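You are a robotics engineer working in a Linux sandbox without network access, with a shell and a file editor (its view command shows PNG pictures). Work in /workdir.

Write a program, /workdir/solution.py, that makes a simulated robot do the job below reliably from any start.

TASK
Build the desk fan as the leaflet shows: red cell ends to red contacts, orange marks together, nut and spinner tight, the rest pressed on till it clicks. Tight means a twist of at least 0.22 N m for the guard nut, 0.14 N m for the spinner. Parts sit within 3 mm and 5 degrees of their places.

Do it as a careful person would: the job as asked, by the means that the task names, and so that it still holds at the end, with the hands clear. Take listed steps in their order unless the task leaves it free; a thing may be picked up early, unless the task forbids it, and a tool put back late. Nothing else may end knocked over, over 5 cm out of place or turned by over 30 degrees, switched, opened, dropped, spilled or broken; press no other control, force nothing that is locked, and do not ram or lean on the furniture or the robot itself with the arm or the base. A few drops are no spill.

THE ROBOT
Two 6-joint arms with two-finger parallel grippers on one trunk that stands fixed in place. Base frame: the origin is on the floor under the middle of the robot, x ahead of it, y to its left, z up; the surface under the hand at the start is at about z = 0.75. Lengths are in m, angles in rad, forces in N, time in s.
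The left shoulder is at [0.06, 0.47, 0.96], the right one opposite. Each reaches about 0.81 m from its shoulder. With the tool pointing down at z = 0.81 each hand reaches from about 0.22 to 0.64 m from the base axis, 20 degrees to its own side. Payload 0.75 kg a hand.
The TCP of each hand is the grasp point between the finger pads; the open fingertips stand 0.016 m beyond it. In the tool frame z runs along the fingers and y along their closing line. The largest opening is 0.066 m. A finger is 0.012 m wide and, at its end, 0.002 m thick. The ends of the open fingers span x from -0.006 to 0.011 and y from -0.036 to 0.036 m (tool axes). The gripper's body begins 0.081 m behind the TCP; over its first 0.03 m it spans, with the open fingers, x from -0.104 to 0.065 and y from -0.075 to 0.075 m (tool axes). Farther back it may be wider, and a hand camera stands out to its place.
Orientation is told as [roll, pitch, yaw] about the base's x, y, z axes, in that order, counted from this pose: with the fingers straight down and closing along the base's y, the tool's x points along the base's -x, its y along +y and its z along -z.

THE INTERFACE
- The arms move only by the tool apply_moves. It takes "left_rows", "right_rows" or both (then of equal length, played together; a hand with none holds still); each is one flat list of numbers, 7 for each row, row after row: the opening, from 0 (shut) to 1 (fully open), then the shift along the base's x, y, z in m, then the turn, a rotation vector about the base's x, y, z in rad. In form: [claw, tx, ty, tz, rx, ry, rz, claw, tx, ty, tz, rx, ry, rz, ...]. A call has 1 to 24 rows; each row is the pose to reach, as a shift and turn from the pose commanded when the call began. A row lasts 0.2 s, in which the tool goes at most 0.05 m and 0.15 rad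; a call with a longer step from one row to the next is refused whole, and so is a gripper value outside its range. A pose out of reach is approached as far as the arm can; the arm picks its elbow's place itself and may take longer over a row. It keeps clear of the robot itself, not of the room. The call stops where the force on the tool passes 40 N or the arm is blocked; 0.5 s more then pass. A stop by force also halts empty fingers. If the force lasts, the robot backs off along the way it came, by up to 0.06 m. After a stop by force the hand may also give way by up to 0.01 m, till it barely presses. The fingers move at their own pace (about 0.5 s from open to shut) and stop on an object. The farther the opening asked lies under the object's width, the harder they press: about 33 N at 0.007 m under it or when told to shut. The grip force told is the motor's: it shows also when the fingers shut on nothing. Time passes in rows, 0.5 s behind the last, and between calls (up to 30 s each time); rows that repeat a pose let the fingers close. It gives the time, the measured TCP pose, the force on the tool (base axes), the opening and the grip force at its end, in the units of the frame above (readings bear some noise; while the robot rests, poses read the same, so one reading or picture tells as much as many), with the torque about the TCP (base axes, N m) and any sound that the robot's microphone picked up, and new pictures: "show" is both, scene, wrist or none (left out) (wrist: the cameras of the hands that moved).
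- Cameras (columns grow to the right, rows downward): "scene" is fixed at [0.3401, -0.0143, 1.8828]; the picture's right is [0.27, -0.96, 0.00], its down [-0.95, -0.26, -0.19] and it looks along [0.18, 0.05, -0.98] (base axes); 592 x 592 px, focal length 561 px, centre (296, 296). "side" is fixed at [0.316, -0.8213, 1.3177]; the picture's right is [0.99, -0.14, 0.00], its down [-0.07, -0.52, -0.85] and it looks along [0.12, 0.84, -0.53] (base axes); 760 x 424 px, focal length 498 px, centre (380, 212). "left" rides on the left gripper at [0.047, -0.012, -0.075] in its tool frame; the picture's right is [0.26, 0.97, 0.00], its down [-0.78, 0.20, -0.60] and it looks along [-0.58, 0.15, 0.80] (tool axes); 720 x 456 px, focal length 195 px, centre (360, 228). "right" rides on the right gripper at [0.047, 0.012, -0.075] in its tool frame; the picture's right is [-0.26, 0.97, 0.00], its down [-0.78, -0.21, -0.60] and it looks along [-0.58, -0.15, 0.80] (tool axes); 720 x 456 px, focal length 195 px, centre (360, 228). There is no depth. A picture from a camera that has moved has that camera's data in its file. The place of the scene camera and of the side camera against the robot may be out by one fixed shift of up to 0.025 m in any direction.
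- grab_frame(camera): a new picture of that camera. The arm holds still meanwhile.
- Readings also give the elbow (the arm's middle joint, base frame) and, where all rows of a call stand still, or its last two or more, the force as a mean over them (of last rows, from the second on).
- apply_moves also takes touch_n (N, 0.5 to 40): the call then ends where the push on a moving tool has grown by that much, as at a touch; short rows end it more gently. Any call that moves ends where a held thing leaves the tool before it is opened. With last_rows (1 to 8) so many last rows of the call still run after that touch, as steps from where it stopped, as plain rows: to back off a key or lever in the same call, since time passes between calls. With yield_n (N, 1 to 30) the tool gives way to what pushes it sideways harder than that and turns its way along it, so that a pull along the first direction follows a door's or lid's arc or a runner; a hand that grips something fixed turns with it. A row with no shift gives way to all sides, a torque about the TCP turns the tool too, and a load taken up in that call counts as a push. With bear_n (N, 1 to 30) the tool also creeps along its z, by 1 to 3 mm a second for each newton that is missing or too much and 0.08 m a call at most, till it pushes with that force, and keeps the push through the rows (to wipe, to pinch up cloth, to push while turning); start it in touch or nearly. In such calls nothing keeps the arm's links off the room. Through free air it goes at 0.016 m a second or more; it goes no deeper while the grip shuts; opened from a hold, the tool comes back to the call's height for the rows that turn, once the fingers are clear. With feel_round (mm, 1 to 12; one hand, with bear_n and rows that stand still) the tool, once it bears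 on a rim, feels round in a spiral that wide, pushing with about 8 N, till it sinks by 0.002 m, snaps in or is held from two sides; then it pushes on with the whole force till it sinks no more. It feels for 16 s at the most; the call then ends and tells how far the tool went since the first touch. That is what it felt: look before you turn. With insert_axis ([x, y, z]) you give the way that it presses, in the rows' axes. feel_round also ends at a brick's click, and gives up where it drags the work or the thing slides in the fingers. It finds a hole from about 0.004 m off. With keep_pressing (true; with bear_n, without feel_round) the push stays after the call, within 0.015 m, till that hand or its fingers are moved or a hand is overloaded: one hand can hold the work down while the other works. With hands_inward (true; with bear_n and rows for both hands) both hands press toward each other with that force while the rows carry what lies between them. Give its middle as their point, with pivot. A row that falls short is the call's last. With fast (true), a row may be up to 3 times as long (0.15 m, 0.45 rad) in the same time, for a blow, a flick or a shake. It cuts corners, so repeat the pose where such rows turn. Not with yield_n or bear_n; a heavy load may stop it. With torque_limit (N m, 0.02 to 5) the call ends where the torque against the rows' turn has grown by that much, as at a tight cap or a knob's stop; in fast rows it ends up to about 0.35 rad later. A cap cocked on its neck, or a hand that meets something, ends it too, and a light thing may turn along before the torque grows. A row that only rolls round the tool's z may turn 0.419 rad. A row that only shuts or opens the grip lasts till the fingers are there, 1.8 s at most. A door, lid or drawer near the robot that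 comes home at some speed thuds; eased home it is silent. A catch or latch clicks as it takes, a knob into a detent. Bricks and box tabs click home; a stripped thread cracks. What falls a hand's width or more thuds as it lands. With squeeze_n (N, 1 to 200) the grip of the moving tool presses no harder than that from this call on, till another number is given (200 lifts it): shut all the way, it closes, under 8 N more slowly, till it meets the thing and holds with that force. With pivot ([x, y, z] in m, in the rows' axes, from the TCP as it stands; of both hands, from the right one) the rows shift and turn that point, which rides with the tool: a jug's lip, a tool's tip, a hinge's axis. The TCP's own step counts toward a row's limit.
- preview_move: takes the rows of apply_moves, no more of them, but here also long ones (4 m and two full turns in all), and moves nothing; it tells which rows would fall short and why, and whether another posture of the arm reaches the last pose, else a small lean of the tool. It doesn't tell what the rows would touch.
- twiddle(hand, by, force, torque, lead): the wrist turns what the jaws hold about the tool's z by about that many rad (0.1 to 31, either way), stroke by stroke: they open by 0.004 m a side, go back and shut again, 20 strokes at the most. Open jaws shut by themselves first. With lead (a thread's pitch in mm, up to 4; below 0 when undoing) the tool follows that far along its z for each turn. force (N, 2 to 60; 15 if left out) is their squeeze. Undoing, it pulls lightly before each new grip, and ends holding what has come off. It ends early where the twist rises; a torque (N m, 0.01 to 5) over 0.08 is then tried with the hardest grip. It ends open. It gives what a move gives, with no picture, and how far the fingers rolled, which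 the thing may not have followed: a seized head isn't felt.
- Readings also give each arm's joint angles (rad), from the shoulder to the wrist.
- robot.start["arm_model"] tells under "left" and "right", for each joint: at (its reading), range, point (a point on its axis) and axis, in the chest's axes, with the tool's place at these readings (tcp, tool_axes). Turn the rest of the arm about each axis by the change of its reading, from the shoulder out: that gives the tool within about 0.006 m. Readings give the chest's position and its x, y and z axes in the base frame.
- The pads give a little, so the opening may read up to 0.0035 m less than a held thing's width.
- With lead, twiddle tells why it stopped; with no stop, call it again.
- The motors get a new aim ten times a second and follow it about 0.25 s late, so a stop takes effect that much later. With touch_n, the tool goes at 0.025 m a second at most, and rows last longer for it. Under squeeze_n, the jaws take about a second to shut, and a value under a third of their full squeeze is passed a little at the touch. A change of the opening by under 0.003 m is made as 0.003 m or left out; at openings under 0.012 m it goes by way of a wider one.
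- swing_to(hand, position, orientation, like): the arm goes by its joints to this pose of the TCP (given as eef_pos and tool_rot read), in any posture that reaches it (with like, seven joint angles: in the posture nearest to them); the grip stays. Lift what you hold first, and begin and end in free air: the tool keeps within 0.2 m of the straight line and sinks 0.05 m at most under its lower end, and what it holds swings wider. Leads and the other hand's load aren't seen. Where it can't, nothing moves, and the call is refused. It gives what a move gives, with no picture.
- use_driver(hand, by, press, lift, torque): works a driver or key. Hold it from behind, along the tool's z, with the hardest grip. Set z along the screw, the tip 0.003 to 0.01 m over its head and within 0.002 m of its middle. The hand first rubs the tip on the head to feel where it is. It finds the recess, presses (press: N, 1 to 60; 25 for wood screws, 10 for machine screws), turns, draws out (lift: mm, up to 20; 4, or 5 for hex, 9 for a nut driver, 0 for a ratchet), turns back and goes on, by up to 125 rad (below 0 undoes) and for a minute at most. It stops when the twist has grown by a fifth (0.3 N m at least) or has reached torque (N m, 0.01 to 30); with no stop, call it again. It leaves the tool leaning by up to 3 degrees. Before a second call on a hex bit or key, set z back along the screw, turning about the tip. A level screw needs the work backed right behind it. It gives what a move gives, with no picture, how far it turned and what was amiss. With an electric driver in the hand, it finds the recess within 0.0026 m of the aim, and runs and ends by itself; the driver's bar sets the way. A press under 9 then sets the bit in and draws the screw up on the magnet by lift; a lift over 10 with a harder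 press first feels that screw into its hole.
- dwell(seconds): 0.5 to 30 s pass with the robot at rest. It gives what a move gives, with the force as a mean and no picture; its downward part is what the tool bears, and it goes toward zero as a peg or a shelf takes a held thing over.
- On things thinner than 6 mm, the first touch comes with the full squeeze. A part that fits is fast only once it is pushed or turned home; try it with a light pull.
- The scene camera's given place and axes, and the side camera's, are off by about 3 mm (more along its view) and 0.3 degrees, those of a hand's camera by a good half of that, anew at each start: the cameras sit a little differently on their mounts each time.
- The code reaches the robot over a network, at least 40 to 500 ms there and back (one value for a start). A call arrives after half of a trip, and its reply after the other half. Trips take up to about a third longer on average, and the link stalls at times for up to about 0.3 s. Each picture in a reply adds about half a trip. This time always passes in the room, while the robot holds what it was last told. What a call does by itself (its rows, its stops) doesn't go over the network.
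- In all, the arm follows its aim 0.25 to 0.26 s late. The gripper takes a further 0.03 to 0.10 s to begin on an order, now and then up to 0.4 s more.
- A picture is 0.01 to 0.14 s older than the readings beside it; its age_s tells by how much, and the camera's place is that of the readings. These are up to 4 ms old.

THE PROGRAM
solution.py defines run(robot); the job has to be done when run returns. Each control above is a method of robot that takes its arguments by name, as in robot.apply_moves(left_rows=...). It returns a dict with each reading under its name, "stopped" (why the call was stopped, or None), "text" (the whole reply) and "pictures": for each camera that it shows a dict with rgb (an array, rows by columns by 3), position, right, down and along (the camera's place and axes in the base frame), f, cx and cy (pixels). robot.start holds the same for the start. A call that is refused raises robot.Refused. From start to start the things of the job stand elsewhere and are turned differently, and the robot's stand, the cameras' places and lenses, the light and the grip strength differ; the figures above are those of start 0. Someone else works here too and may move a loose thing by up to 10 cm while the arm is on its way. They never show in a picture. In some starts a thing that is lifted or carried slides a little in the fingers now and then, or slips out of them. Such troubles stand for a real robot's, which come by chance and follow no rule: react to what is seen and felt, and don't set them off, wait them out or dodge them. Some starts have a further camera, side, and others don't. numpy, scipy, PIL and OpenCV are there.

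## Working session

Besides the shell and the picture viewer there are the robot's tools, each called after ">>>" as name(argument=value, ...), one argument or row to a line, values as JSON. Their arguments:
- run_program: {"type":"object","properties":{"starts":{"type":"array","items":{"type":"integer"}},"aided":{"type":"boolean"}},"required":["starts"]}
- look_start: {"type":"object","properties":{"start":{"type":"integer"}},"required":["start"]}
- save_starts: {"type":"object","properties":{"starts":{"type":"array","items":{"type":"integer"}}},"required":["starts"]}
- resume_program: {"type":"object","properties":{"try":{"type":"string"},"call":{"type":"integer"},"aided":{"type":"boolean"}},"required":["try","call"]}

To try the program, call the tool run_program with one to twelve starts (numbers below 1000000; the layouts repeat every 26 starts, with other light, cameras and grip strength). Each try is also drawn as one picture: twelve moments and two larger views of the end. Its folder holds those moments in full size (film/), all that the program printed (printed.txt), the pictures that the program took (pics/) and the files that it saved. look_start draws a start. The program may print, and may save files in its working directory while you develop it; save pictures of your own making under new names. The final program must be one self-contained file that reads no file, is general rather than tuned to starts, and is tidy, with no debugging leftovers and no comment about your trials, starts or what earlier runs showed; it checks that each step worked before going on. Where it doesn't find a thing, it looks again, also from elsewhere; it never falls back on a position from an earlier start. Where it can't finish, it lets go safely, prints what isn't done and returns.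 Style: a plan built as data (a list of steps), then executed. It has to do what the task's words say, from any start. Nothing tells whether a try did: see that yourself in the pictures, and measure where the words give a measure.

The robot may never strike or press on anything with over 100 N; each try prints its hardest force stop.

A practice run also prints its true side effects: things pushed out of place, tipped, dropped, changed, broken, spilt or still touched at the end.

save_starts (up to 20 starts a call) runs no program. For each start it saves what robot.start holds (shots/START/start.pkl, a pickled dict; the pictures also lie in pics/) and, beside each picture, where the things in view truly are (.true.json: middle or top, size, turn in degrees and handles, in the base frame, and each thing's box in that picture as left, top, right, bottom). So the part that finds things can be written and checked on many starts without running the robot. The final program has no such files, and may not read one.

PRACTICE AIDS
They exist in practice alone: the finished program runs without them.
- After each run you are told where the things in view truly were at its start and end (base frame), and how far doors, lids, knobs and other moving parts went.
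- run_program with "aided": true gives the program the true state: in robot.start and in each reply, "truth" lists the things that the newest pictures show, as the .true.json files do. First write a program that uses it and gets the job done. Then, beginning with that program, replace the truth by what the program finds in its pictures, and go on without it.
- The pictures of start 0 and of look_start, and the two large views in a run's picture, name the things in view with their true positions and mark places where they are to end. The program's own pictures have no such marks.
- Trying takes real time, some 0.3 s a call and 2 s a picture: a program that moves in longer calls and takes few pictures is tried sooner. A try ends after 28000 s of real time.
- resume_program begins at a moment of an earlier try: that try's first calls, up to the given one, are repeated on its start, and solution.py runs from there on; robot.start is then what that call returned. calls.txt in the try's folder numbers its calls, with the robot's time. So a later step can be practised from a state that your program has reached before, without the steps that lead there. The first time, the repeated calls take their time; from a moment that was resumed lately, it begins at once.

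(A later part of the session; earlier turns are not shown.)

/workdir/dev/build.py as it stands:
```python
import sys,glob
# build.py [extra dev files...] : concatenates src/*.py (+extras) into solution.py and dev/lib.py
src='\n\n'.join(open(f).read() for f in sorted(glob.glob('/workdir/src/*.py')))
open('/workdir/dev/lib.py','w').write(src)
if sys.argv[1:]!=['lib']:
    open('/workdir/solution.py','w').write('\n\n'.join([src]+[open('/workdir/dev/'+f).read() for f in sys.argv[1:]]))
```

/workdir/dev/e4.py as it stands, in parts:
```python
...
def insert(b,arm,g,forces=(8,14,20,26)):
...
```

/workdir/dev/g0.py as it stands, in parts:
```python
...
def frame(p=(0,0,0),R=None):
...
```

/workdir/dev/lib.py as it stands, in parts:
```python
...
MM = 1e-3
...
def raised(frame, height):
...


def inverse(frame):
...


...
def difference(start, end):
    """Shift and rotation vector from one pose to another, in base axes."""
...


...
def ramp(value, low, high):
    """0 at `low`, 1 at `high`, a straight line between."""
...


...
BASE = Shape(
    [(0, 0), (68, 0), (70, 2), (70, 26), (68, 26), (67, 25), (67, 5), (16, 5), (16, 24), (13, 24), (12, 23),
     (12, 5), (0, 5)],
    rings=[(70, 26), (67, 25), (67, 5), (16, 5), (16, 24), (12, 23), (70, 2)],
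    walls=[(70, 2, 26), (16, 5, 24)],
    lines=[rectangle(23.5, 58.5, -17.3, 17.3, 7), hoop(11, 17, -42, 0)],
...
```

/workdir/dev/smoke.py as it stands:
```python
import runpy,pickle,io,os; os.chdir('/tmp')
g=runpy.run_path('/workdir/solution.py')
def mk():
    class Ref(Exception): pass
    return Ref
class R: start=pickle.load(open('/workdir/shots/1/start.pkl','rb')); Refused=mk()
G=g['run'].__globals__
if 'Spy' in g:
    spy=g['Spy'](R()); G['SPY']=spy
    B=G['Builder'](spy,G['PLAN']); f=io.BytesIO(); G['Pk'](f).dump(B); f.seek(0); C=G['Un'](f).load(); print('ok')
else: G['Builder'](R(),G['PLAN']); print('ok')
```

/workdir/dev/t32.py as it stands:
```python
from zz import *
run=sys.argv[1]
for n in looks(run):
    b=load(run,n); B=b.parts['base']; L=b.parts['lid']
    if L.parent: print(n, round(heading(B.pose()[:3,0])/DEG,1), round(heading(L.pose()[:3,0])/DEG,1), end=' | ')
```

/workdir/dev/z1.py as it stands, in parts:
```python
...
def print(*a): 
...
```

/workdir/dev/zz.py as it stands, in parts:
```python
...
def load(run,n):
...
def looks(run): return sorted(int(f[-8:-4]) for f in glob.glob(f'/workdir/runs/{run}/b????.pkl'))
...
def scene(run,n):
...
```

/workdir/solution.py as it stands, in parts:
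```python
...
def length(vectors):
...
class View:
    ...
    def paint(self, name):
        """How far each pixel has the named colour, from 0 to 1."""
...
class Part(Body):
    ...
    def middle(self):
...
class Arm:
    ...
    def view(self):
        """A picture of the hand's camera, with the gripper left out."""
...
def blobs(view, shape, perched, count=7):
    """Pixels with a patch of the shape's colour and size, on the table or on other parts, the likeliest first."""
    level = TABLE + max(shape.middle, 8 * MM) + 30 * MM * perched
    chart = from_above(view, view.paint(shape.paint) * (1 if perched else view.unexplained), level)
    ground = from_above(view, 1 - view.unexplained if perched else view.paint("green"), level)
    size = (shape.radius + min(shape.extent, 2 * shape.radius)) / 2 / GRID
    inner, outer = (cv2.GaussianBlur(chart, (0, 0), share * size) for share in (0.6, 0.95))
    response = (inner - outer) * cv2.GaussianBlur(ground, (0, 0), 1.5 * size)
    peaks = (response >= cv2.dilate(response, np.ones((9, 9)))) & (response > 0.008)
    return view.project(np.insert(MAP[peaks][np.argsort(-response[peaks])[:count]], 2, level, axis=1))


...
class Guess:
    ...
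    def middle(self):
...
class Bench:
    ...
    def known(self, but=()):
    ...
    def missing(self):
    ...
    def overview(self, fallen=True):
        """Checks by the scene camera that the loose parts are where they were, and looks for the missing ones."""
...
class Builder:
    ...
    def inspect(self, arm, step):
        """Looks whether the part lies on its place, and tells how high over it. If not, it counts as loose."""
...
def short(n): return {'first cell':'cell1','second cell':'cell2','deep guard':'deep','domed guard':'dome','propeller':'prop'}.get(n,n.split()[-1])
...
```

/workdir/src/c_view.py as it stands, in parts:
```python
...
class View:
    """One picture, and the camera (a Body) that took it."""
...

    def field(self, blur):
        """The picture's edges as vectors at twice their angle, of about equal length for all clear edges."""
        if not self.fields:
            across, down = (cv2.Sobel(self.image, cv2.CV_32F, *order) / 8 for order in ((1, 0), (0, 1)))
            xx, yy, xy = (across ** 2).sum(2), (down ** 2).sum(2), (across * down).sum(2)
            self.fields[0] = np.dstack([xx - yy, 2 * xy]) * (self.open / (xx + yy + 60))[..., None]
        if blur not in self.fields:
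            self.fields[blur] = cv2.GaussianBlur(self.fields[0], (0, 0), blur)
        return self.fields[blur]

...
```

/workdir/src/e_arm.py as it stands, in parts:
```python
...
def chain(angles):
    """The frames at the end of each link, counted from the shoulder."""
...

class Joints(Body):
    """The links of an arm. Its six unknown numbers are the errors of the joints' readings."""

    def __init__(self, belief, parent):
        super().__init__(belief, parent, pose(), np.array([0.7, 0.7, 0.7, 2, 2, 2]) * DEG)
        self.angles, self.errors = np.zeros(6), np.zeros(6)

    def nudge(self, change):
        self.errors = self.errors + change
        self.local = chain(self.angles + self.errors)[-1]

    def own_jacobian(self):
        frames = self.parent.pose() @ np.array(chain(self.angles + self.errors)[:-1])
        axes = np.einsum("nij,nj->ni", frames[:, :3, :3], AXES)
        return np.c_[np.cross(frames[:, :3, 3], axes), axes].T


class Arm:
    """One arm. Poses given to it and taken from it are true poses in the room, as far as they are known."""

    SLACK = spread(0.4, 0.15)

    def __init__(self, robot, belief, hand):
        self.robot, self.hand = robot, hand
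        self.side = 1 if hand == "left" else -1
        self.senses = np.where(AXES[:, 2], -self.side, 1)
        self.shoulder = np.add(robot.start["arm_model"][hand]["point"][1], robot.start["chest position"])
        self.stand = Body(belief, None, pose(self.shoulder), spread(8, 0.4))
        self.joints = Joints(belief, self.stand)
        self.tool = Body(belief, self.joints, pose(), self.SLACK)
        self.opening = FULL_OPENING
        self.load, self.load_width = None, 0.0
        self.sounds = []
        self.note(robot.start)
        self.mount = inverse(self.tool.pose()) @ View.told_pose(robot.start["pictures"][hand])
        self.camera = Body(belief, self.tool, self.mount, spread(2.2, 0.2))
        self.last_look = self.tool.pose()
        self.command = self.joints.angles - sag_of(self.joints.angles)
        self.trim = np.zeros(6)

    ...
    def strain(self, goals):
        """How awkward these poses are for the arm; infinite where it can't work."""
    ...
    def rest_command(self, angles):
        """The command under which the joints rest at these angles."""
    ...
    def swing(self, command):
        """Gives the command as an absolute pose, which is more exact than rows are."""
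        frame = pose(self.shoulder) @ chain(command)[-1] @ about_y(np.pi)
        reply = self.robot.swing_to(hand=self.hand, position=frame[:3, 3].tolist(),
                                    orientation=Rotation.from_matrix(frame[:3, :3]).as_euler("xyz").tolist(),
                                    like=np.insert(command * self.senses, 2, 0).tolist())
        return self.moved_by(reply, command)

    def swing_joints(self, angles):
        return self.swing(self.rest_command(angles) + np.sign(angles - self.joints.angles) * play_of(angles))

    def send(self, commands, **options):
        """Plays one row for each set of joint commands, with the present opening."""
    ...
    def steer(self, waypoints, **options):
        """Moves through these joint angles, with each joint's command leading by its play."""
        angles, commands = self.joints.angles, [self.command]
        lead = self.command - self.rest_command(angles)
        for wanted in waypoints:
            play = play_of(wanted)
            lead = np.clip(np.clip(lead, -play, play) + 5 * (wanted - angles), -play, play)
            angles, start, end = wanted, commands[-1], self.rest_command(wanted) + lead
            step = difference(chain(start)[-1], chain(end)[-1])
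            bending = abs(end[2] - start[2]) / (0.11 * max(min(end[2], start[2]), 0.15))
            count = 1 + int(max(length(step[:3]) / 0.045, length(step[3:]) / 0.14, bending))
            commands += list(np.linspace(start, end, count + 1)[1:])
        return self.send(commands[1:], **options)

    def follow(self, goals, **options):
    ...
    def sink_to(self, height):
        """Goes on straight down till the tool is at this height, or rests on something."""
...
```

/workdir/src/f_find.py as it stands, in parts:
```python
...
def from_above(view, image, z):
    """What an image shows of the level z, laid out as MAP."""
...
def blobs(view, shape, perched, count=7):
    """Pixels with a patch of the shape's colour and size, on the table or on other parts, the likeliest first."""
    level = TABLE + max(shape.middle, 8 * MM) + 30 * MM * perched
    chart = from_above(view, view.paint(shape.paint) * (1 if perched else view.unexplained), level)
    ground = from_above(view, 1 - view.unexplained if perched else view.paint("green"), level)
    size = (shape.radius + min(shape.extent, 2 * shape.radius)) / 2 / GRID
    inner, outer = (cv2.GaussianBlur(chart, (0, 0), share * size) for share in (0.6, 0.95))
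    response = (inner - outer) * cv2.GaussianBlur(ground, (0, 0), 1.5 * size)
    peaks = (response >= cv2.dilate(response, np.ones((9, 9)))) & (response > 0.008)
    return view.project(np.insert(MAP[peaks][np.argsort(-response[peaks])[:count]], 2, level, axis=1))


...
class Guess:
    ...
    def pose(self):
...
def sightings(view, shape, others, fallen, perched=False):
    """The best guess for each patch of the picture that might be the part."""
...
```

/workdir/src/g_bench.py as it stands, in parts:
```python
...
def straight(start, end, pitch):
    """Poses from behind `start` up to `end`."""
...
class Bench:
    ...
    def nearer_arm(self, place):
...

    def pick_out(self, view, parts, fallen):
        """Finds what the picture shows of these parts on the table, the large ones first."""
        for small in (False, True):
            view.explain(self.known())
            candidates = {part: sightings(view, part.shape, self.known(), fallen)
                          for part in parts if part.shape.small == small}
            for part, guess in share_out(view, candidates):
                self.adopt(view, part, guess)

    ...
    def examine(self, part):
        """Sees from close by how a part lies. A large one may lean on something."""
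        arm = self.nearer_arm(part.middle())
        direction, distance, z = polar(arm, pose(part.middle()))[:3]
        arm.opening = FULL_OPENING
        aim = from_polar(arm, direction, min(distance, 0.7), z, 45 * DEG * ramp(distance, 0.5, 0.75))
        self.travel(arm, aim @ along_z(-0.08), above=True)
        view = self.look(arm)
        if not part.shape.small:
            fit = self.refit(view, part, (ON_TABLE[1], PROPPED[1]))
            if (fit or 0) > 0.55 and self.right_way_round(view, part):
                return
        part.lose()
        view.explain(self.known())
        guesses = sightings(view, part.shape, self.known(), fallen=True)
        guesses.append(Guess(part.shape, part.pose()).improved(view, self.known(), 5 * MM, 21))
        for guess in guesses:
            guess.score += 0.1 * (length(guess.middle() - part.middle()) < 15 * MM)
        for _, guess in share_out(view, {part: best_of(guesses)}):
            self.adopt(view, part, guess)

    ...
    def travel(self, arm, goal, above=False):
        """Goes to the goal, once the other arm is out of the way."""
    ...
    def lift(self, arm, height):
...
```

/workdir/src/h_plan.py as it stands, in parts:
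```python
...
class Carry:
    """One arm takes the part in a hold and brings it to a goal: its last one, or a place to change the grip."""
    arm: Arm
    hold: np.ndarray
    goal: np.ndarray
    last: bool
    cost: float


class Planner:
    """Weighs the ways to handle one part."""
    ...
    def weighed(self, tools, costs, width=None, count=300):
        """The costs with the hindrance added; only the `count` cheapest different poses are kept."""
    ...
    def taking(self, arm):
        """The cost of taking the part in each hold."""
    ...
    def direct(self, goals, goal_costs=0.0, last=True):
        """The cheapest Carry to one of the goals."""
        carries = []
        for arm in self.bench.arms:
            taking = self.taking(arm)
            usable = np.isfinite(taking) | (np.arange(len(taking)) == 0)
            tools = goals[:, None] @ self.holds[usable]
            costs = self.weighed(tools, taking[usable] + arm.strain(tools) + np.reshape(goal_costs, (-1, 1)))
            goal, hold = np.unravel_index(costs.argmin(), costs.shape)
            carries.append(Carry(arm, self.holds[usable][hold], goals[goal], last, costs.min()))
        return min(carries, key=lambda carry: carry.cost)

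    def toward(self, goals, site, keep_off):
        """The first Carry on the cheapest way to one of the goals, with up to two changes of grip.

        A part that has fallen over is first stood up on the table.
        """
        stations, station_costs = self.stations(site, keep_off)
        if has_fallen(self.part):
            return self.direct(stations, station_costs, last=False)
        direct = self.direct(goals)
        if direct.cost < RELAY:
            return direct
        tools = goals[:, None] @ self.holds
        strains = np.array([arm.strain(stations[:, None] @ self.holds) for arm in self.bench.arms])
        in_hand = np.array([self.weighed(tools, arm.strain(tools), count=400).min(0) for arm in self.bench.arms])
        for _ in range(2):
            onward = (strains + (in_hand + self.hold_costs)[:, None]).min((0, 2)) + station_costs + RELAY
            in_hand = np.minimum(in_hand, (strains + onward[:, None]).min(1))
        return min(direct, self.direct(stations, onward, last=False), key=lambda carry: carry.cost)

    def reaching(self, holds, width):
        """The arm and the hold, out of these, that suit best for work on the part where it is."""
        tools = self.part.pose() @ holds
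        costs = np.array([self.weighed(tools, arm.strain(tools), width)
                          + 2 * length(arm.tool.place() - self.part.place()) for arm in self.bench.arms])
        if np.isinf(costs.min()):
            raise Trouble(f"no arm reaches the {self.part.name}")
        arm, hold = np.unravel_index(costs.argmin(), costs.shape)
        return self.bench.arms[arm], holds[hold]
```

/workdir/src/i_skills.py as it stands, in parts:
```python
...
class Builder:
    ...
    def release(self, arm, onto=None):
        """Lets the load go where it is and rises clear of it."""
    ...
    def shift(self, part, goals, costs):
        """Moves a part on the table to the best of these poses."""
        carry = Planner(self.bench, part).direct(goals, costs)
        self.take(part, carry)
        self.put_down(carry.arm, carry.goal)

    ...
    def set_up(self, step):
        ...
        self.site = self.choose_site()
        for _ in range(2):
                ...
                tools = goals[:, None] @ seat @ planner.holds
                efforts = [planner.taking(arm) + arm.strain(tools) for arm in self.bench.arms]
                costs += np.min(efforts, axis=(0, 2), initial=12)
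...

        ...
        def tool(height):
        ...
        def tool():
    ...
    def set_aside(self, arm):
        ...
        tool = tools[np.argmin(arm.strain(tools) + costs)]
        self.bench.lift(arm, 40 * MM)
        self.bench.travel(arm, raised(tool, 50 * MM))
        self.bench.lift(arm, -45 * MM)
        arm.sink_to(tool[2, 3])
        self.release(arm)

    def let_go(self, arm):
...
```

```bash
cd /workdir/dev && cat > t37.py <<'E'
from zz import *
import solution as S, inspect
src=inspect.getsource(S.blobs)
def variant(expr):
    exec(src.replace('view.paint(shape.paint) *',expr+' *'),vars(S))
runs={}
for d in sorted(glob.glob('/workdir/runs/0[45]*_start*')):
    r=d.split('/')[-1]
    if os.path.exists(d+'/b0003.pkl') and r[:3]>='043': runs[r.split('_')[1]]=r
print(len(runs))
tot={}
for r in runs.values():
    out=[]
    try: ref=load(r,[n for n in looks(r) if n>=25][0])
    except Exception as e: continue
    for k,expr in enumerate(('view.paint(shape.paint)','(view.paint(shape.paint) + view.paint("any")) / 2')):
        variant(expr); b,arm=scene(r,3)
        if arm: break
        b.overview(fallen=False)
        miss=[short(p.name) for p in b.missing()]
        wrong=[short(p.name) for p in b.known() if min(length(p.middle()-q.middle()) for q in ref.parts.values() if q.shape is p.shape)>0.03]
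        out.append((miss,wrong)); tot[k]=tot.get(k,0)+np.array([len(miss),len(wrong)])
    if any(m or w for m,w in out): print(r,out)
print(tot)
E
timeout 550 python t37.py
```

```text
31
044_start131 [([], []), (['cell2'], [])]
051_start175 [([], []), (['cell2'], [])]
051_start178 [([], []), (['cell2'], [])]
053_start185 [([], []), (['cell2'], [])]
053_start194 [(['pod', 'nut'], []), (['nut'], [])]
053_start195 [([], []), (['cell2'], [])]
{0: array([2, 0]), 1: array([6, 0])}
```

```bash
cd /workdir/dev && sed -i "s|for k,expr in enumerate((.*)):|for k,expr in enumerate(('view.paint(shape.paint if shape.small else \"any\")',)):|" t37.py && timeout 550 python t37.py
```

```text
31
045_start173 [(['deep'], [])]
053_start194 [(['pod', 'nut'], [])]
{0: array([3, 0])}
```

```bash
cd /workdir && python - <<'E'
import sys; sys.path.insert(0,'dev'); from ed import *
sub('src/f_find.py',('''    chart = from_above(view, view.paint(shape.paint) * (1 if perched else view.unexplained), level)
''','''    paint = view.paint("any" if shape is BASE else shape.paint)
    chart = from_above(view, paint * (1 if perched else view.unexplained), level)
'''))
sub('src/c_view.py',('''    def field(self, blur):
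''','''    def glare(self):
        """How far the picture is washed out, from 0 to 1, going by the brightness of the table."""
        weights = self.paint("green") + 1e-6
        return ramp(np.average(self.image[..., 1], weights=weights), 155, 185)

    def field(self, blur):
'''))
sub('src/e_arm.py',('''    """One arm. Poses given to it and taken from it are true poses in the room, as far as they are known."""
''','''    """One arm. Poses given to it and taken from it are true poses in the room, as far as they are known.

    handicap: what speaks against its working on the fan, where a washed-out camera can't tell the parts apart.
    """
'''),('''        self.last_look = self.tool.pose()
        self.command = self.joints.angles - sag''','''        self.handicap = 12 * View(robot.start["pictures"][hand], self.camera).glare()
        self.last_look = self.tool.pose()
        self.command = self.joints.angles - sag'''),
('''        """Gives the command as an absolute pose, which is more exact than rows are."""
''','''        """Gives the command as an absolute pose where the robot allows it, since that is more exact than rows are."""
'''),
('''        reply = self.robot.swing_to(hand=self.hand, position=frame[:3, 3].tolist(),
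                                    orientation=Rotation.from_matrix(frame[:3, :3]).as_euler("xyz").tolist(),
                                    like=np.insert(command * self.senses, 2, 0).tolist())
''','''        try:
            reply = self.robot.swing_to(hand=self.hand, position=frame[:3, 3].tolist(),
                                        orientation=Rotation.from_matrix(frame[:3, :3]).as_euler("xyz").tolist(),
                                        like=np.insert(command * self.senses, 2, 0).tolist())
        except self.robot.Refused:
            return self.send(rows_between(self.command, command) + [command])
'''),
('''            angles, start, end = wanted, commands[-1], self.rest_command(wanted) + lead
            step = difference(chain(start)[-1], chain(end)[-1])
            bending = abs(end[2] - start[2]) / (0.11 * max(min(end[2], start[2]), 0.15))
            count = 1 + int(max(length(step[:3]) / 0.045, length(step[3:]) / 0.14, bending))
            commands += list(np.linspace(start, end, count + 1)[1:])
''','''            commands += rows_between(commands[-1], self.rest_command(wanted) + lead)
            angles = wanted
'''),
('''class Joints(Body):''','''def rows_between(start, end):
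    """Joint commands from behind `start` up to `end`, near enough to each other to make one row each."""
    step = difference(chain(start)[-1], chain(end)[-1])
    bending = abs(end[2] - start[2]) / (0.11 * max(min(end[2], start[2]), 0.15))
    turn = max(length(step[3:]), abs(end[5] - start[5]))
    return list(np.linspace(start, end, 2 + int(max(length(step[:3]) / 0.045, turn / 0.14, bending)))[1:])


class Joints(Body):'''))
sub('src/h_plan.py',('''            taking = self.taking(arm)
''','''            taking = self.taking(arm) + last * arm.handicap
'''),('''        in_hand = np.array([self.weighed(tools, arm.strain(tools), count=400).min(0) for arm in self.bench.arms])
''','''        in_hand = np.array([self.weighed(tools, arm.strain(tools), count=400).min(0) + arm.handicap
                            for arm in self.bench.arms])
'''),('''        costs = np.array([self.weighed(tools, arm.strain(tools), width)
''','''        costs = np.array([self.weighed(tools, arm.strain(tools), width) + arm.handicap
'''),('''its last one, or a place to change the grip."""''','''its last one, on the fan, or one on the table."""'''))
sub('src/i_skills.py',('''        carry = Planner(self.bench, part).direct(goals, costs)
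''','''        carry = Planner(self.bench, part).direct(goals, costs, last=False)
'''),('''planner.taking(arm) + arm.strain(tools) for''','''planner.taking(arm) + arm.strain(tools) + arm.handicap for'''),
('''        self.bench.lift(arm, 40 * MM)
        self.bench.travel(arm, raised(tool, 50 * MM))
        self.bench.lift(arm, -45 * MM)
        arm.sink_to(tool[2, 3])
        self.release(arm)
''','''        held, slack = part.local, 0.7 * part.shape.extent
        self.bench.lift(arm, 40 * MM)
        part.local = inverse(arm.tool.pose()) @ raised(part.pose(), -slack)
        try:
            self.bench.travel(arm, raised(tool, slack + 20 * MM))
        finally:
            part.local = held
        self.bench.lift(arm, -12 * MM)
        if arm.follow(straight(arm.tool.pose(), raised(tool, 3 * MM), 5 * MM), touch_n=12):
            arm.sink_to(tool[2, 3])
        self.release(arm)
'''))
sub('src/g_bench.py',('''            candidates = {part: sightings(view, part.shape, self.known(), fallen)
                          for part in parts if part.shape.small == small}
''','''            candidates = {part: self.sightings(view, part, fallen) for part in parts if part.shape.small == small}
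'''),('''    def pick_out(self, view, parts, fallen):
''','''    def sightings(self, view, part, fallen):
        """Guesses at where a missing part lies within the arms' reach, the best first."""
        return [guess for guess in sightings(view, part.shape, self.known(), fallen)
                if length((guess.middle() - self.nearer_arm(guess.middle()).shoulder)[:2]) < 0.82]

    def pick_out(self, view, parts, fallen):
'''),('''        guesses = sightings(view, part.shape, self.known(), fallen=True)
''','''        guesses = self.sightings(view, part, fallen=True)
'''))
E
python dev/build.py z0.py && python dev/smoke.py; awk 'length>120' src/*.py; cd dev; python - <<'E'
from zz import *
D={}
for d in sorted(glob.glob('/workdir/runs/*/pics'))+glob.glob('/workdir/shots/*/pics'):
    s=int(re.findall(r'(\d+)/pics',d)[0])
    for c in('left','right'):
        if (s,c) in D or not os.path.exists(d+f'/000_{c}.png'): continue
        v=View(dict(f=1,cx=1,cy=1,rgb=np.array(Image.open(d+f'/000_{c}.png').convert('RGB'))),None); D[s,c]=int(np.average(v.image[...,1],weights=v.paint('green')+1e-6))
print(sorted(D.items(),key=lambda x:-x[1])[:14])
E
```

```text
ok
[((192, 'right'), 239), ((24, 'right'), 173), ((110, 'right'), 148), ((194, 'right'), 148), ((186, 'right'), 147), ((22, 'left'), 146), ((70, 'right'), 144), ((130, 'right'), 144), ((35, 'right'), 144), ((126, 'right'), 142), ((145, 'left'), 142), ((16, 'right'), 142), ((56, 'right'), 141), ((10, 'left'), 141)]
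```

```bash
cd /workdir && cat dev/z2.py
```

```text
# ---- fault injection: open the fingers somewhere in a carry
_send=Arm.send; RNG=[]; DROPS=[]
def send(s,commands,**o):
    if not RNG: RNG.append(np.random.default_rng(int(abs(SPY.start['left_eef_pos'][0])*1e4+abs(SPY.start['left_force'][0])*10)))
    names=[f.name for f in traceback.extract_stack()]
    if s.load and s.opening==0 and not SPY.start.get('time_s') and 'follow' in names and 'let_go' not in names and len(commands)>=3 and s.load.name not in DROPS and len(DROPS)<3 and RNG[0].random()<0.005*len(commands):
        k=int(RNG[0].integers(1,len(commands))); DROPS.append(s.load.name); _send(s,commands[:k])
        tell('DROP',s.load.name,s.load.middle()*1e3)
        row=lambda c:[c,0,0,0,0,0,0]
        r=s.robot.apply_moves(**{s.hand+'_rows':row(min(1,(s.width+.009)/.066))*3+row(0)*2})
        return s.moved_by(r,s.command) and _send(s,commands[k:],**o)
    return _send(s,commands,**o)
Arm.send=send
```

```bash
cd /workdir && sed -i "s/if s.load and s.opening==0 and not SPY.start/if s.load and s.opening==0 and not any(a.handicap for a in BUILDER[0].bench.arms) and not SPY.start/" dev/z2.py && python dev/build.py z0.py z2.py && python dev/smoke.py; du -sh runs; df -h . | tail -1
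```

```text
ok
11G	runs
/dev/vda        252G   13G   69G  16% /
```

>>> run_program(
  starts=[192,24,180,183,197,198,199,200],
  aided=true,
)

```text
start 192: the program ran to its end; ended at 1746 s after 1273 calls; force stops 0; side effects: none; picture: runs/054_start192/film.png
truly, at the start (base frame, m): desk fan base middle [0.559, -0.018, 0.763], turned -86.0 degrees; deep guard middle [0.587, 0.192, 0.772], turned 13.0 degrees; propeller middle [0.599, -0.442, 0.761], turned 174.0 degrees; battery cell middle [0.357, 0.136, 0.759], turned -38.0 degrees; battery cell middle [0.419, -0.108, 0.759], turned -77.0 degrees; base lid middle [0.709, 0.4, 0.763], turned 99.0 degrees; speed wheel middle [0.33, 0.228, 0.759], turned -125.0 degrees; column middle [0.484, -0.267, 0.793], turned 156.0 degrees; motor pod middle [0.379, -0.308, 0.8], turned 58.0 degrees; guard nut middle [0.47, -0.412, 0.758], turned 32.0 degrees; spinner middle [0.4, -0.197, 0.758], turned 46.0 degrees; domed guard middle [0.617, -0.23, 0.771], turned 178.0 degrees; hub cap middle [0.529, 0.372, 0.759], turned -88.0 degrees; cell rest middle [0.463, 0.14, 0.754], turned -90.0 degrees; cell rest middle [0.463, 0.245, 0.754], turned -90.0 degrees
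truly, at the end (base frame, m): desk fan base middle [0.287, 0.012, 0.763], turned -33.0 degrees; deep guard middle [0.287, 0.013, 0.895], turned 39.0 degrees; propeller middle [0.288, 0.01, 0.907], turned -152.0 degrees; battery cell middle [0.267, -0.019, 0.764], turned -33.0 degrees; battery cell middle [0.308, 0.044, 0.765], turned -33.0 degrees; base lid middle [0.287, 0.012, 0.783], turned -33.0 degrees; speed wheel middle [0.326, -0.012, 0.79], turned 157.0 degrees; column middle [0.287, 0.013, 0.798], turned -143.0 degrees; motor pod middle [0.287, 0.013, 0.88], turned -47.0 degrees; guard nut middle [0.287, 0.013, 0.884], turned 23.0 degrees; spinner middle [0.287, 0.013, 0.928], turned -100.0 degrees; domed guard middle [0.287, 0.013, 0.933], turned -148.0 degrees; hub cap middle [0.287, 0.013, 0.956], turned -141.0 degrees
spinner: no good grip on the spinner came about
spinner: no good grip on the spinner came about
spinner: no good grip on the spinner came about
spinner: no good grip on the spinner came about
spinner: no good grip on the spinner came about
domed guard: the domed guard is not on its place
The fan is built.
calls 1273 sim 1746.1 wall 3052 cpu 104

start 24: the program ran to its end; ended at 1170 s after 640 calls; force stops 1, the hardest at 40 N; side effects: none; picture: runs/054_start24/film.png
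truly, at the start (base frame, m): desk fan base middle [0.464, -0.05, 0.763], turned -90.0 degrees; deep guard middle [0.545, 0.115, 0.772], turned -90.0 degrees; propeller middle [0.636, -0.406, 0.761], turned 97.0 degrees; battery cell middle [0.289, 0.067, 0.759], turned -170.0 degrees; battery cell middle [0.328, -0.128, 0.759], turned -40.0 degrees; base lid middle [0.553, 0.359, 0.763], turned 19.0 degrees; speed wheel middle [0.291, 0.345, 0.759], turned 29.0 degrees; column middle [0.424, -0.418, 0.793], turned -81.0 degrees; motor pod middle [0.378, -0.238, 0.8], turned 15.0 degrees; guard nut middle [0.479, -0.331, 0.758], turned 93.0 degrees; spinner middle [0.471, -0.515, 0.758], turned 168.0 degrees; domed guard middle [0.597, -0.225, 0.771], turned -85.0 degrees; hub cap middle [0.478, 0.227, 0.759], turned 143.0 degrees; cell rest middle [0.413, 0.195, 0.754], turned -90.0 degrees; cell rest middle [0.413, 0.09, 0.754], turned -90.0 degrees
truly, at the end (base frame, m): desk fan base middle [0.297, -0.011, 0.763], turned -179.0 degrees; deep guard middle [0.297, -0.012, 0.895], turned -130.0 degrees; propeller middle [0.296, -0.014, 0.907], turned 146.0 degrees; battery cell middle [0.297, 0.026, 0.764], turned -180.0 degrees; battery cell middle [0.298, -0.05, 0.764], turned -179.0 degrees; base lid middle [0.297, -0.011, 0.783], turned -178.0 degrees; speed wheel middle [0.251, -0.013, 0.79], turned -35.0 degrees; column middle [0.297, -0.012, 0.798], turned -73.0 degrees; motor pod middle [0.297, -0.012, 0.88], turned 0.0 degrees; guard nut middle [0.297, -0.012, 0.884], turned 70.0 degrees; spinner middle [0.297, -0.012, 0.928], turned -132.0 degrees; domed guard middle [0.297, -0.012, 0.933], turned -48.0 degrees; hub cap middle [0.297, -0.012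, 0.956], turned 106.0 degrees; cell rest middle [0.413, 0.195, 0.754], turned -90.0 degrees
The fan is built.
calls 640 sim 1169.8 wall 2075 cpu 44

start 180: the program ran to its end; ended at 1028 s after 696 calls; force stops 0; side effects: none; picture: runs/054_start180/film.png
truly, at the start (base frame, m): desk fan base middle [0.464, -0.05, 0.763], turned -90.0 degrees; deep guard middle [0.545, 0.115, 0.772], turned -90.0 degrees; propeller middle [0.636, -0.406, 0.761], turned 97.0 degrees; battery cell middle [0.289, 0.067, 0.759], turned -170.0 degrees; battery cell middle [0.328, -0.128, 0.759], turned -40.0 degrees; base lid middle [0.554, 0.359, 0.763], turned 19.0 degrees; speed wheel middle [0.292, 0.344, 0.759], turned 29.0 degrees; column middle [0.424, -0.418, 0.793], turned -81.0 degrees; motor pod middle [0.378, -0.238, 0.8], turned 15.0 degrees; guard nut middle [0.479, -0.331, 0.758], turned 93.0 degrees; spinner middle [0.471, -0.515, 0.758], turned 168.0 degrees; domed guard middle [0.597, -0.225, 0.771], turned -85.0 degrees; hub cap middle [0.478, 0.227, 0.759], turned 143.0 degrees; cell rest middle [0.413, 0.195, 0.754], turned -90.0 degrees; cell rest middle [0.413, 0.09, 0.754], turned -90.0 degrees
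truly, at the end (base frame, m): desk fan base middle [0.304, -0.045, 0.763], turned 175.0 degrees; deep guard middle [0.304, -0.046, 0.895], turned 168.0 degrees; propeller middle [0.302, -0.048, 0.907], turned 135.0 degrees; battery cell middle [0.308, -0.008, 0.764], turned 175.0 degrees; battery cell middle [0.301, -0.084, 0.764], turned 175.0 degrees; base lid middle [0.304, -0.045, 0.783], turned 175.0 degrees; speed wheel middle [0.258, -0.042, 0.79], turned -2.0 degrees; column middle [0.304, -0.046, 0.798], turned -73.0 degrees; motor pod middle [0.304, -0.046, 0.88], turned 3.0 degrees; guard nut middle [0.304, -0.046, 0.884], turned 91.0 degrees; spinner middle [0.304, -0.046, 0.928], turned -136.0 degrees; domed guard middle [0.304, -0.046, 0.933], turned -48.0 degrees; hub cap middle [0.304, -0.046, 0.956], turned 102.0 degrees; cell rest middle [0.413, 0.195, 0.754], turned -90.0 degrees
base: the base slipped in the right hand
lid: the lid slipped in the left hand
speed wheel: the speed wheel slipped in the left hand
The fan is built.
calls 696 sim 1028.1 wall 1884 cpu 49

start 183: the program ran to its end; ended at 1174 s after 689 calls; force stops 0; side effects: none; picture: runs/054_start183/film.png
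truly, at the start (base frame, m): desk fan base middle [0.514, 0.0, 0.763], turned -90.0 degrees; deep guard middle [0.595, 0.165, 0.772], turned -90.0 degrees; propeller middle [0.504, -0.384, 0.761], turned -137.0 degrees; battery cell middle [0.331, 0.453, 0.759], turned -22.0 degrees; battery cell middle [0.567, 0.37, 0.759], turned -172.0 degrees; base lid middle [0.711, 0.365, 0.763], turned 158.0 degrees; speed wheel middle [0.271, 0.135, 0.759], turned -81.0 degrees; column middle [0.455, -0.134, 0.793], turned -145.0 degrees; motor pod middle [0.307, -0.257, 0.8], turned -8.0 degrees; guard nut middle [0.432, -0.237, 0.758], turned -151.0 degrees; spinner middle [0.348, -0.006, 0.758], turned -160.0 degrees; domed guard middle [0.583, -0.184, 0.771], turned -104.0 degrees; hub cap middle [0.57, 0.289, 0.759], turned -153.0 degrees; cell rest middle [0.463, 0.245, 0.754], turned -90.0 degrees; cell rest middle [0.463, 0.14, 0.754], turned -90.0 degrees
truly, at the end (base frame, m): desk fan base middle [0.302, -0.044, 0.763], turned 163.0 degrees; deep guard middle [0.302, -0.045, 0.895], turned 170.0 degrees; propeller middle [0.302, -0.043, 0.907], turned 2.0 degrees; battery cell middle [0.291, -0.082, 0.764], turned 162.0 degrees; battery cell middle [0.313, -0.009, 0.764], turned 162.0 degrees; base lid middle [0.302, -0.044, 0.783], turned 163.0 degrees; speed wheel middle [0.258, -0.032, 0.79], turned -130.0 degrees; column middle [0.302, -0.046, 0.798], turned -165.0 degrees; motor pod middle [0.302, -0.046, 0.88], turned -24.0 degrees; guard nut middle [0.302, -0.046, 0.884], turned 175.0 degrees; spinner middle [0.302, -0.046, 0.928], turned 161.0 degrees; domed guard middle [0.302, -0.045, 0.933], turned -79.0 degrees; hub cap middle [0.302, -0.046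, 0.957], turned 144.0 degrees
first cell: the first cell slipped in the left hand
lid: the lid sits badly in the fingers
deep guard: the deep guard sits badly in the fingers
propeller: the propeller slipped in the right hand
The fan is built.
calls 689 sim 1173.9 wall 2093 cpu 48

start 197: the program ran to its end; ended at 1930 s after 1127 calls; force stops 0; side effects: none; picture: runs/054_start197/film.png
truly, at the start (base frame, m): desk fan base middle [0.564, -0.05, 0.763], turned -88.0 degrees; deep guard middle [0.634, 0.119, 0.772], turned -93.0 degrees; propeller middle [0.698, -0.42, 0.761], turned 137.0 degrees; battery cell middle [0.315, 0.272, 0.759], turned -34.0 degrees; battery cell middle [0.57, 0.45, 0.759], turned 179.0 degrees; base lid middle [0.626, 0.293, 0.763], turned -84.0 degrees; speed wheel middle [0.436, 0.066, 0.759], turned 159.0 degrees; column middle [0.387, -0.452, 0.793], turned -35.0 degrees; motor pod middle [0.436, -0.034, 0.8], turned 26.0 degrees; guard nut middle [0.401, -0.164, 0.758], turned -84.0 degrees; spinner middle [0.405, -0.248, 0.758], turned -119.0 degrees; domed guard middle [0.624, -0.23, 0.771], turned -83.0 degrees; hub cap middle [0.409, 0.294, 0.759], turned -25.0 degrees; cell rest middle [0.513, 0.195, 0.754], turned -90.0 degrees; cell rest middle [0.513, 0.09, 0.754], turned -90.0 degrees
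truly, at the end (base frame, m): desk fan base middle [0.322, -0.011, 0.763], turned 173.0 degrees; deep guard middle [0.323, -0.012, 0.895], turned -120.0 degrees; propeller middle [0.322, -0.015, 0.907], turned -178.0 degrees; battery cell middle [0.327, 0.026, 0.764], turned 173.0 degrees; battery cell middle [0.318, -0.05, 0.764], turned 174.0 degrees; base lid middle [0.323, -0.011, 0.783], turned 168.0 degrees; speed wheel middle [0.277, -0.002, 0.79], turned 174.0 degrees; column middle [0.322, -0.012, 0.798], turned 5.0 degrees; motor pod middle [0.322, -0.012, 0.88], turned 35.0 degrees; guard nut middle [0.322, -0.012, 0.884], turned -89.0 degrees; spinner middle [0.322, -0.012, 0.928], turned -121.0 degrees; domed guard middle [0.323, -0.012, 0.933], turned -53.0 degrees; hub cap middle [0.323, -0.012, 0.956], turned -45.0 degrees
second cell: the second cell slipped in the left hand
speed wheel: the speed wheel lies askew
speed wheel: the speed wheel sits badly in the fingers
speed wheel: the fingers missed the speed wheel
speed wheel: the speed wheel does not go on
speed wheel: the speed wheel does not go on
The fan is built.
calls 1125 sim 1929.9 wall 3240 cpu 88

start 198: the program ran to its end; ended at 1142 s after 733 calls; force stops 0; side effects: none; picture: runs/054_start198/film.png
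truly, at the start (base frame, m): desk fan base middle [0.538, -0.053, 0.763], turned -92.0 degrees; deep guard middle [0.582, 0.132, 0.772], turned -97.0 degrees; propeller middle [0.635, -0.441, 0.761], turned 20.0 degrees; battery cell middle [0.447, 0.119, 0.763], turned 30.0 degrees; battery cell middle [0.366, -0.015, 0.759], turned -158.0 degrees; base lid middle [0.702, 0.322, 0.763], turned -177.0 degrees; speed wheel middle [0.293, 0.094, 0.759], turned -79.0 degrees; column middle [0.409, -0.207, 0.793], turned -69.0 degrees; motor pod middle [0.381, -0.097, 0.8], turned 142.0 degrees; guard nut middle [0.498, -0.396, 0.758], turned 158.0 degrees; spinner middle [0.328, -0.343, 0.758], turned -157.0 degrees; domed guard middle [0.571, -0.221, 0.771], turned -95.0 degrees; hub cap middle [0.462, 0.286, 0.759], turned -123.0 degrees; cell rest middle [0.463, 0.195, 0.754], turned -90.0 degrees; cell rest middle [0.463, 0.09, 0.754], turned -90.0 degrees
truly, at the end (base frame, m): desk fan base middle [0.298, -0.04, 0.763], turned 118.0 degrees; deep guard middle [0.297, -0.041, 0.895], turned 165.0 degrees; propeller middle [0.295, -0.04, 0.907], turned 58.0 degrees; battery cell middle [0.331, -0.023, 0.764], turned 117.0 degrees; battery cell middle [0.263, -0.059, 0.764], turned 117.0 degrees; base lid middle [0.298, -0.04, 0.783], turned 118.0 degrees; speed wheel middle [0.275, 0.0, 0.79], turned -104.0 degrees; column middle [0.297, -0.041, 0.798], turned -63.0 degrees; motor pod middle [0.297, -0.041, 0.88], turned -172.0 degrees; guard nut middle [0.297, -0.041, 0.884], turned 168.0 degrees; spinner middle [0.297, -0.041, 0.928], turned -175.0 degrees; domed guard middle [0.297, -0.041, 0.933], turned -65.0 degrees; hub cap middle [0.297, -0.041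, 0.956], turned 83.0 degrees
motor pod: the motor pod slipped in the right hand
propeller: the propeller slipped in the right hand
hub cap: the hub cap slipped in the left hand
The fan is built.
calls 733 sim 1141.5 wall 1949 cpu 56

start 199: the program ran to its end; ended at 1106 s after 745 calls; force stops 0; side effects: none; picture: runs/054_start199/film.png
truly, at the start (base frame, m): desk fan base middle [0.527, 0.052, 0.763], turned -92.0 degrees; deep guard middle [0.6, 0.217, 0.772], turned -89.0 degrees; propeller middle [0.745, -0.349, 0.761], turned -139.0 degrees; battery cell middle [0.32, 0.246, 0.759], turned 179.0 degrees; battery cell middle [0.405, 0.154, 0.759], turned 87.0 degrees; base lid middle [0.587, 0.427, 0.763], turned 65.0 degrees; speed wheel middle [0.377, -0.033, 0.759], turned -78.0 degrees; column middle [0.451, -0.142, 0.793], turned -83.0 degrees; motor pod middle [0.391, -0.23, 0.8], turned -52.0 degrees; guard nut middle [0.424, -0.409, 0.758], turned 41.0 degrees; spinner middle [0.591, -0.397, 0.758], turned 42.0 degrees; domed guard middle [0.589, -0.142, 0.771], turned -101.0 degrees; hub cap middle [0.331, 0.416, 0.759], turned 11.0 degrees; cell rest middle [0.463, 0.19, 0.754], turned -90.0 degrees; cell rest middle [0.463, 0.295, 0.754], turned -90.0 degrees
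truly, at the end (base frame, m): desk fan base middle [0.303, -0.017, 0.763], turned 168.0 degrees; deep guard middle [0.303, -0.018, 0.895], turned -98.0 degrees; propeller middle [0.306, -0.018, 0.907], turned -89.0 degrees; base lid middle [0.303, -0.017, 0.783], turned 168.0 degrees; speed wheel middle [0.258, -0.008, 0.79], turned 19.0 degrees; column middle [0.303, -0.018, 0.798], turned -64.0 degrees; motor pod middle [0.303, -0.018, 0.88], turned -24.0 degrees; guard nut middle [0.303, -0.018, 0.884], turned 77.0 degrees; domed guard middle [0.303, -0.018, 0.933], turned -77.0 degrees; hub cap middle [0.303, -0.018, 0.956], turned 3.0 degrees
lid: the lid slipped in the left hand
speed wheel: the speed wheel slipped in the right hand
propeller: the propeller slipped in the right hand
The fan is built.
calls 745 sim 1106.0 wall 1907 cpu 63

start 200: the program ran to its end; ended at 1144 s after 728 calls; force stops 1, the hardest at 40 N; side effects: none; picture: runs/054_start200/film.png
truly, at the start (base frame, m): desk fan base middle [0.528, -0.05, 0.763], turned -91.0 degrees; deep guard middle [0.639, 0.123, 0.772], turned -90.0 degrees; propeller middle [0.682, -0.38, 0.761], turned 2.0 degrees; battery cell middle [0.546, 0.297, 0.759], turned 100.0 degrees; battery cell middle [0.413, 0.066, 0.759], turned -13.0 degrees; base lid middle [0.698, 0.317, 0.763], turned -126.0 degrees; speed wheel middle [0.4, 0.137, 0.759], turned -54.0 degrees; column middle [0.495, -0.215, 0.793], turned -106.0 degrees; motor pod middle [0.517, -0.402, 0.8], turned 67.0 degrees; guard nut middle [0.351, -0.359, 0.758], turned -163.0 degrees; spinner middle [0.578, -0.488, 0.758], turned 22.0 degrees; domed guard middle [0.648, -0.215, 0.771], turned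 -90.0 degrees; hub cap middle [0.55, 0.39, 0.759], turned -103.0 degrees; cell rest middle [0.513, 0.09, 0.754], turned -90.0 degrees; cell rest middle [0.513, 0.195, 0.754], turned -90.0 degrees
truly, at the end (base frame, m): desk fan base middle [0.314, -0.065, 0.763], turned -179.0 degrees; deep guard middle [0.314, -0.066, 0.895], turned 159.0 degrees; propeller middle [0.313, -0.064, 0.907], turned 34.0 degrees; battery cell middle [0.315, -0.104, 0.764], turned -179.0 degrees; battery cell middle [0.314, -0.028, 0.764], turned -179.0 degrees; base lid middle [0.314, -0.065, 0.784], turned -179.0 degrees; speed wheel middle [0.268, -0.067, 0.791], turned -160.0 degrees; column middle [0.314, -0.066, 0.798], turned -148.0 degrees; motor pod middle [0.314, -0.066, 0.88], turned 49.0 degrees; guard nut middle [0.314, -0.066, 0.884], turned 149.0 degrees; spinner middle [0.314, -0.066, 0.928], turned 58.0 degrees; domed guard middle [0.314, -0.066, 0.933], turned -55.0 degrees; hub cap middle [0.314, -0.066, 0.956], turned -179.0 degrees
base: the base sits badly in the fingers
first cell: the fan is not where it was
hub cap: the hub cap slipped in the left hand
The fan is built.
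calls 728 sim 1144.0 wall 1937 cpu 60
```

```bash
cd /workdir; dev/S 054_start197 | tr '|' '\n' | sed -n '/== lid/,/== column/p' | grep -v overview | cut -c1-100 | head -48; dev/S 054_start192 | tr '|' '\n' | sed -n '/== spinner/,$p' | grep -E "take|TROUBLE|inspect|refit" | cut -c1-100 | sed -n '1,7p;31,50p'; cd dev; python t32.py 054_start197 | cut -c1-330
```

```text
151 == lid t=296
152 take lid l 1.0 60/8/0/-3 > 56/6/5/38
165 hover err [-0.3 1.2 0.6] [(0, -169)]
167 hover err [-0.6 0.4 0.3] [(0, -175)]
172 laid [0.5 1.1 0.6]
180 inspect lid [1. -0.6 1.6] err [0.6 0.8 -0.6] ['snap']
181 == speed wheel t=343
182 take wheel l 2.0 56/0/0/6 > 55/0/0/12
194 hover err [0. -0.4 -0.3] [(1, 135)]
230 laid [1.9 1. 1.1]
234 refit wheel 0.22 39 [0.2 -0.8 -0.1 -0.6 -0. -0.] vs truth [6.3 -4.1 1.2]
239 refit wheel 0.53 49 [-3.8 1.8 13.1 -13.2 -6. -0.2] vs truth [4.3 6.2 18.5]
239 TROUBLE the speed wheel lies askew
245 adopt wheel 0.71 [282.9 -33.8 785.] tilt 0 [6.9 -2.8 10.] [(90, -167)]
247 adopt wheel 0.84 [279.1 -35.2 785.] tilt 0 [3.1 -4.2 10.] [(90, -167)]
247 take wheel r 2.9 49/8/-1/-10 > 50/6/-5/-37
257 refit wheel 0.42 53 [1.4 3.7 -5.6 2.4 -3.8 0.2] vs truth [7.8 0.6 3.2]
259 hover err [-1. 2.2 1.1] [(91, -138)]
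296 laid [1.2 7.7 1.4]
299 refit wheel -0.05 23 [0. 0. 0. -0. -0. -0.] vs truth [5. -5.3 -8.1]
299 TROUBLE the speed wheel sits badly in the fingers
311 adopt wheel 1.03 [311.8 -211. 750.] tilt 0 [5.8 -2. 0.] [(180, -143)]
314 adopt wheel 1.21 [312. -211.6 768.] tilt 180 [6. -2.6 18.] [(180, -143)]
314 take wheel r RELAY 19.6 37/-21/-18/39 > 38/-46/-31/-154
340 adopt wheel 1.02 [354.3 -220.2 760.7] tilt 90 [15.3 -3.2 12.7] [(90, 88)]
340 take wheel r RELAY 9.3 37/20/18/-139 > 52/14/43/69
347 REFUSED swing_to it found no way there; nothing moved
348 REFUSED swing_to it found no way there; nothing moved
350 TROUBLE the fingers missed the speed wheel
356 take wheel r RELAY 13.1 38/1/1/43 > 36/0/0/4
381 adopt wheel 1.02 [323.9 -217.8 760.7] tilt 90 [12.9 3.2 14.7] [(86, 139)]
381 take wheel r RELAY 11.7 35/19/-8/-173 > 34/-44/36/145
413 adopt wheel 1.07 [314.4 -251.2 750.] tilt 0 [6.4 -3.2 0.] [(0, -103)]
413 take wheel r 1.7 34/0/0/-6 > 50/0/0/2
425 hover err [0.2 -0.4 -0.6] [(0, -89)]
458 refit base 0.43 119 [2.4 0.8 18.3 1.7 -7.8 0.5] vs truth [7.8 -2.8 18.4]
460 hover err [0.8 0.4 -0.4] [(1, -88)]
496 refit base 0.41 116 [2. 1.1 19.8 1.5 -7.3 1.7] vs truth [8. -2.6 19.9]
498 hover err [0. 0.3 -0.3] [(1, -88)]
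531 refit base 0.43 117 [1.7 1.2 18.1 2.4 -7.1 -0.6] vs truth [7.5 -2.6 18.1]
531 TROUBLE the speed wheel does not go on
543 adopt wheel 1.02 [313.7 -198.8 750.] tilt 0 [5.7 -2.8 0.] [(0, -100)]
546 adopt wheel 1.06 [314.1 -199.4 750.] tilt 0 [6.1 -3.4 0.] [(0, -100)]
546 take wheel r 1.8 37/0/0/-6 > 50/0/0/41
558 hover err [0.8 -0.1 -0.2] [(0, -131)]
594 refit base 0.41 176 [1.6 -0. 24.1 0.9 -8.9 0.8] vs truth [6.6 -4.2 24.2]
596 hover err [0.5 0.2 -1.1] [(2, -131)]
629 refit base 0.42 174 [2.2 0.3 23.7 0.6 -9.5 1.] vs truth [8.1 -3.7 23.7]
478 take spinner r RELAY 12.8 43/0/0/1 > 37/0/0/7
499 take spinner r RELAY 12.7 37/0/0/-3 > 37/0/0/-3
520 take spinner r RELAY 12.7 37/0/0/-3 > 37/0/0/-3
541 take spinner r RELAY 12.7 37/0/0/-3 > 37/0/0/-3
562 take spinner r RELAY 12.7 37/0/0/-3 > 37/0/0/-3
583 TROUBLE no good grip on the spinner came about
588 take spinner r RELAY 12.8 37/0/0/36 > 37/0/0/36
1037 take spinner r RELAY 14.8 37/0/0/-133 > 55/0/0/2
1061 take spinner l 6.8 69/34/22/29 > 53/38/13/16
1090 inspect spinner [0.2 6.6 0.9] err [0.1 -0.2 -0.4] []
1139 refit base 0.69 676 [-3.9 1.8 -0. 0. -0. -4.7] vs truth [-1.7 -11.2 -0.7]
1157 refit base 0.69 643 [1.5 0.8 -0. 0. -0. -8.2] vs truth [-1.2 -10.8 -0.7]
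1177 take dome r 13.7 60/16/1/2 > 52/16/3/10
1192 refit dome 0.3 295 [1.4 0.6 -0.4 0. -0. -0.] vs truth [-2.6 -12.6 -0.]
1195 refit dome 0.27 293 [0.2 0.3 0.5 1.1 -1.4 -0.] vs truth [-1.4 -12.6 -0.1]
1197 refit dome 0.25 293 [0. 0. 0. -0. 0. -0.] vs truth [-1.6 -12.5 2.1]
1203 refit dome 0.27 294 [0. 0.2 -0.2 1. -0.7 0.] vs truth [-1.2 -11.8 0.5]
1208 refit dome 0.28 324 [-0.1 -0.1 0. 0. -0. -0.] vs truth [-1. -12. -0.4]
1208 TROUBLE the domed guard is not on its place
1231 inspect dome [0.1 0.6 0.3] err [0.8 0.8 -0.9] []
1243 inspect dome [0.1 -0.5 0.1] err [-0.1 -0.1 -1.] ['snap']
1245 take cap l 3.4 48/0/0/10 > 52/0/0/12
1272 inspect cap [0.1 0.3 0.1] err [0.1 -0.1 0.3] ['snap']
163 -169.5 -84.7 | 165 -169.5 -169.5 | 167 -168.8 -168.7 | 172 -168.8 -168.4 | 180 -168.8 -167.1 | 182 -169.3 -167.7 | 184 -169.3 -167.7 | 192 -169.2 -167.6 | 194 -169.2 -167.6 | 230 -169.5 -167.9 | 234 -169.5 -167.9 | 239 -169.5 -167.9 | 245 -170.3 -168.7 | 247 -170.3 -168.7 | 249 -170.3 -168.8 | 257 -170.4 -168.8 | 259 -170.3 
```

```bash
cd /workdir && dev/M 054_start197 f165 f167 f180 f194
```

```text
(no output)
```

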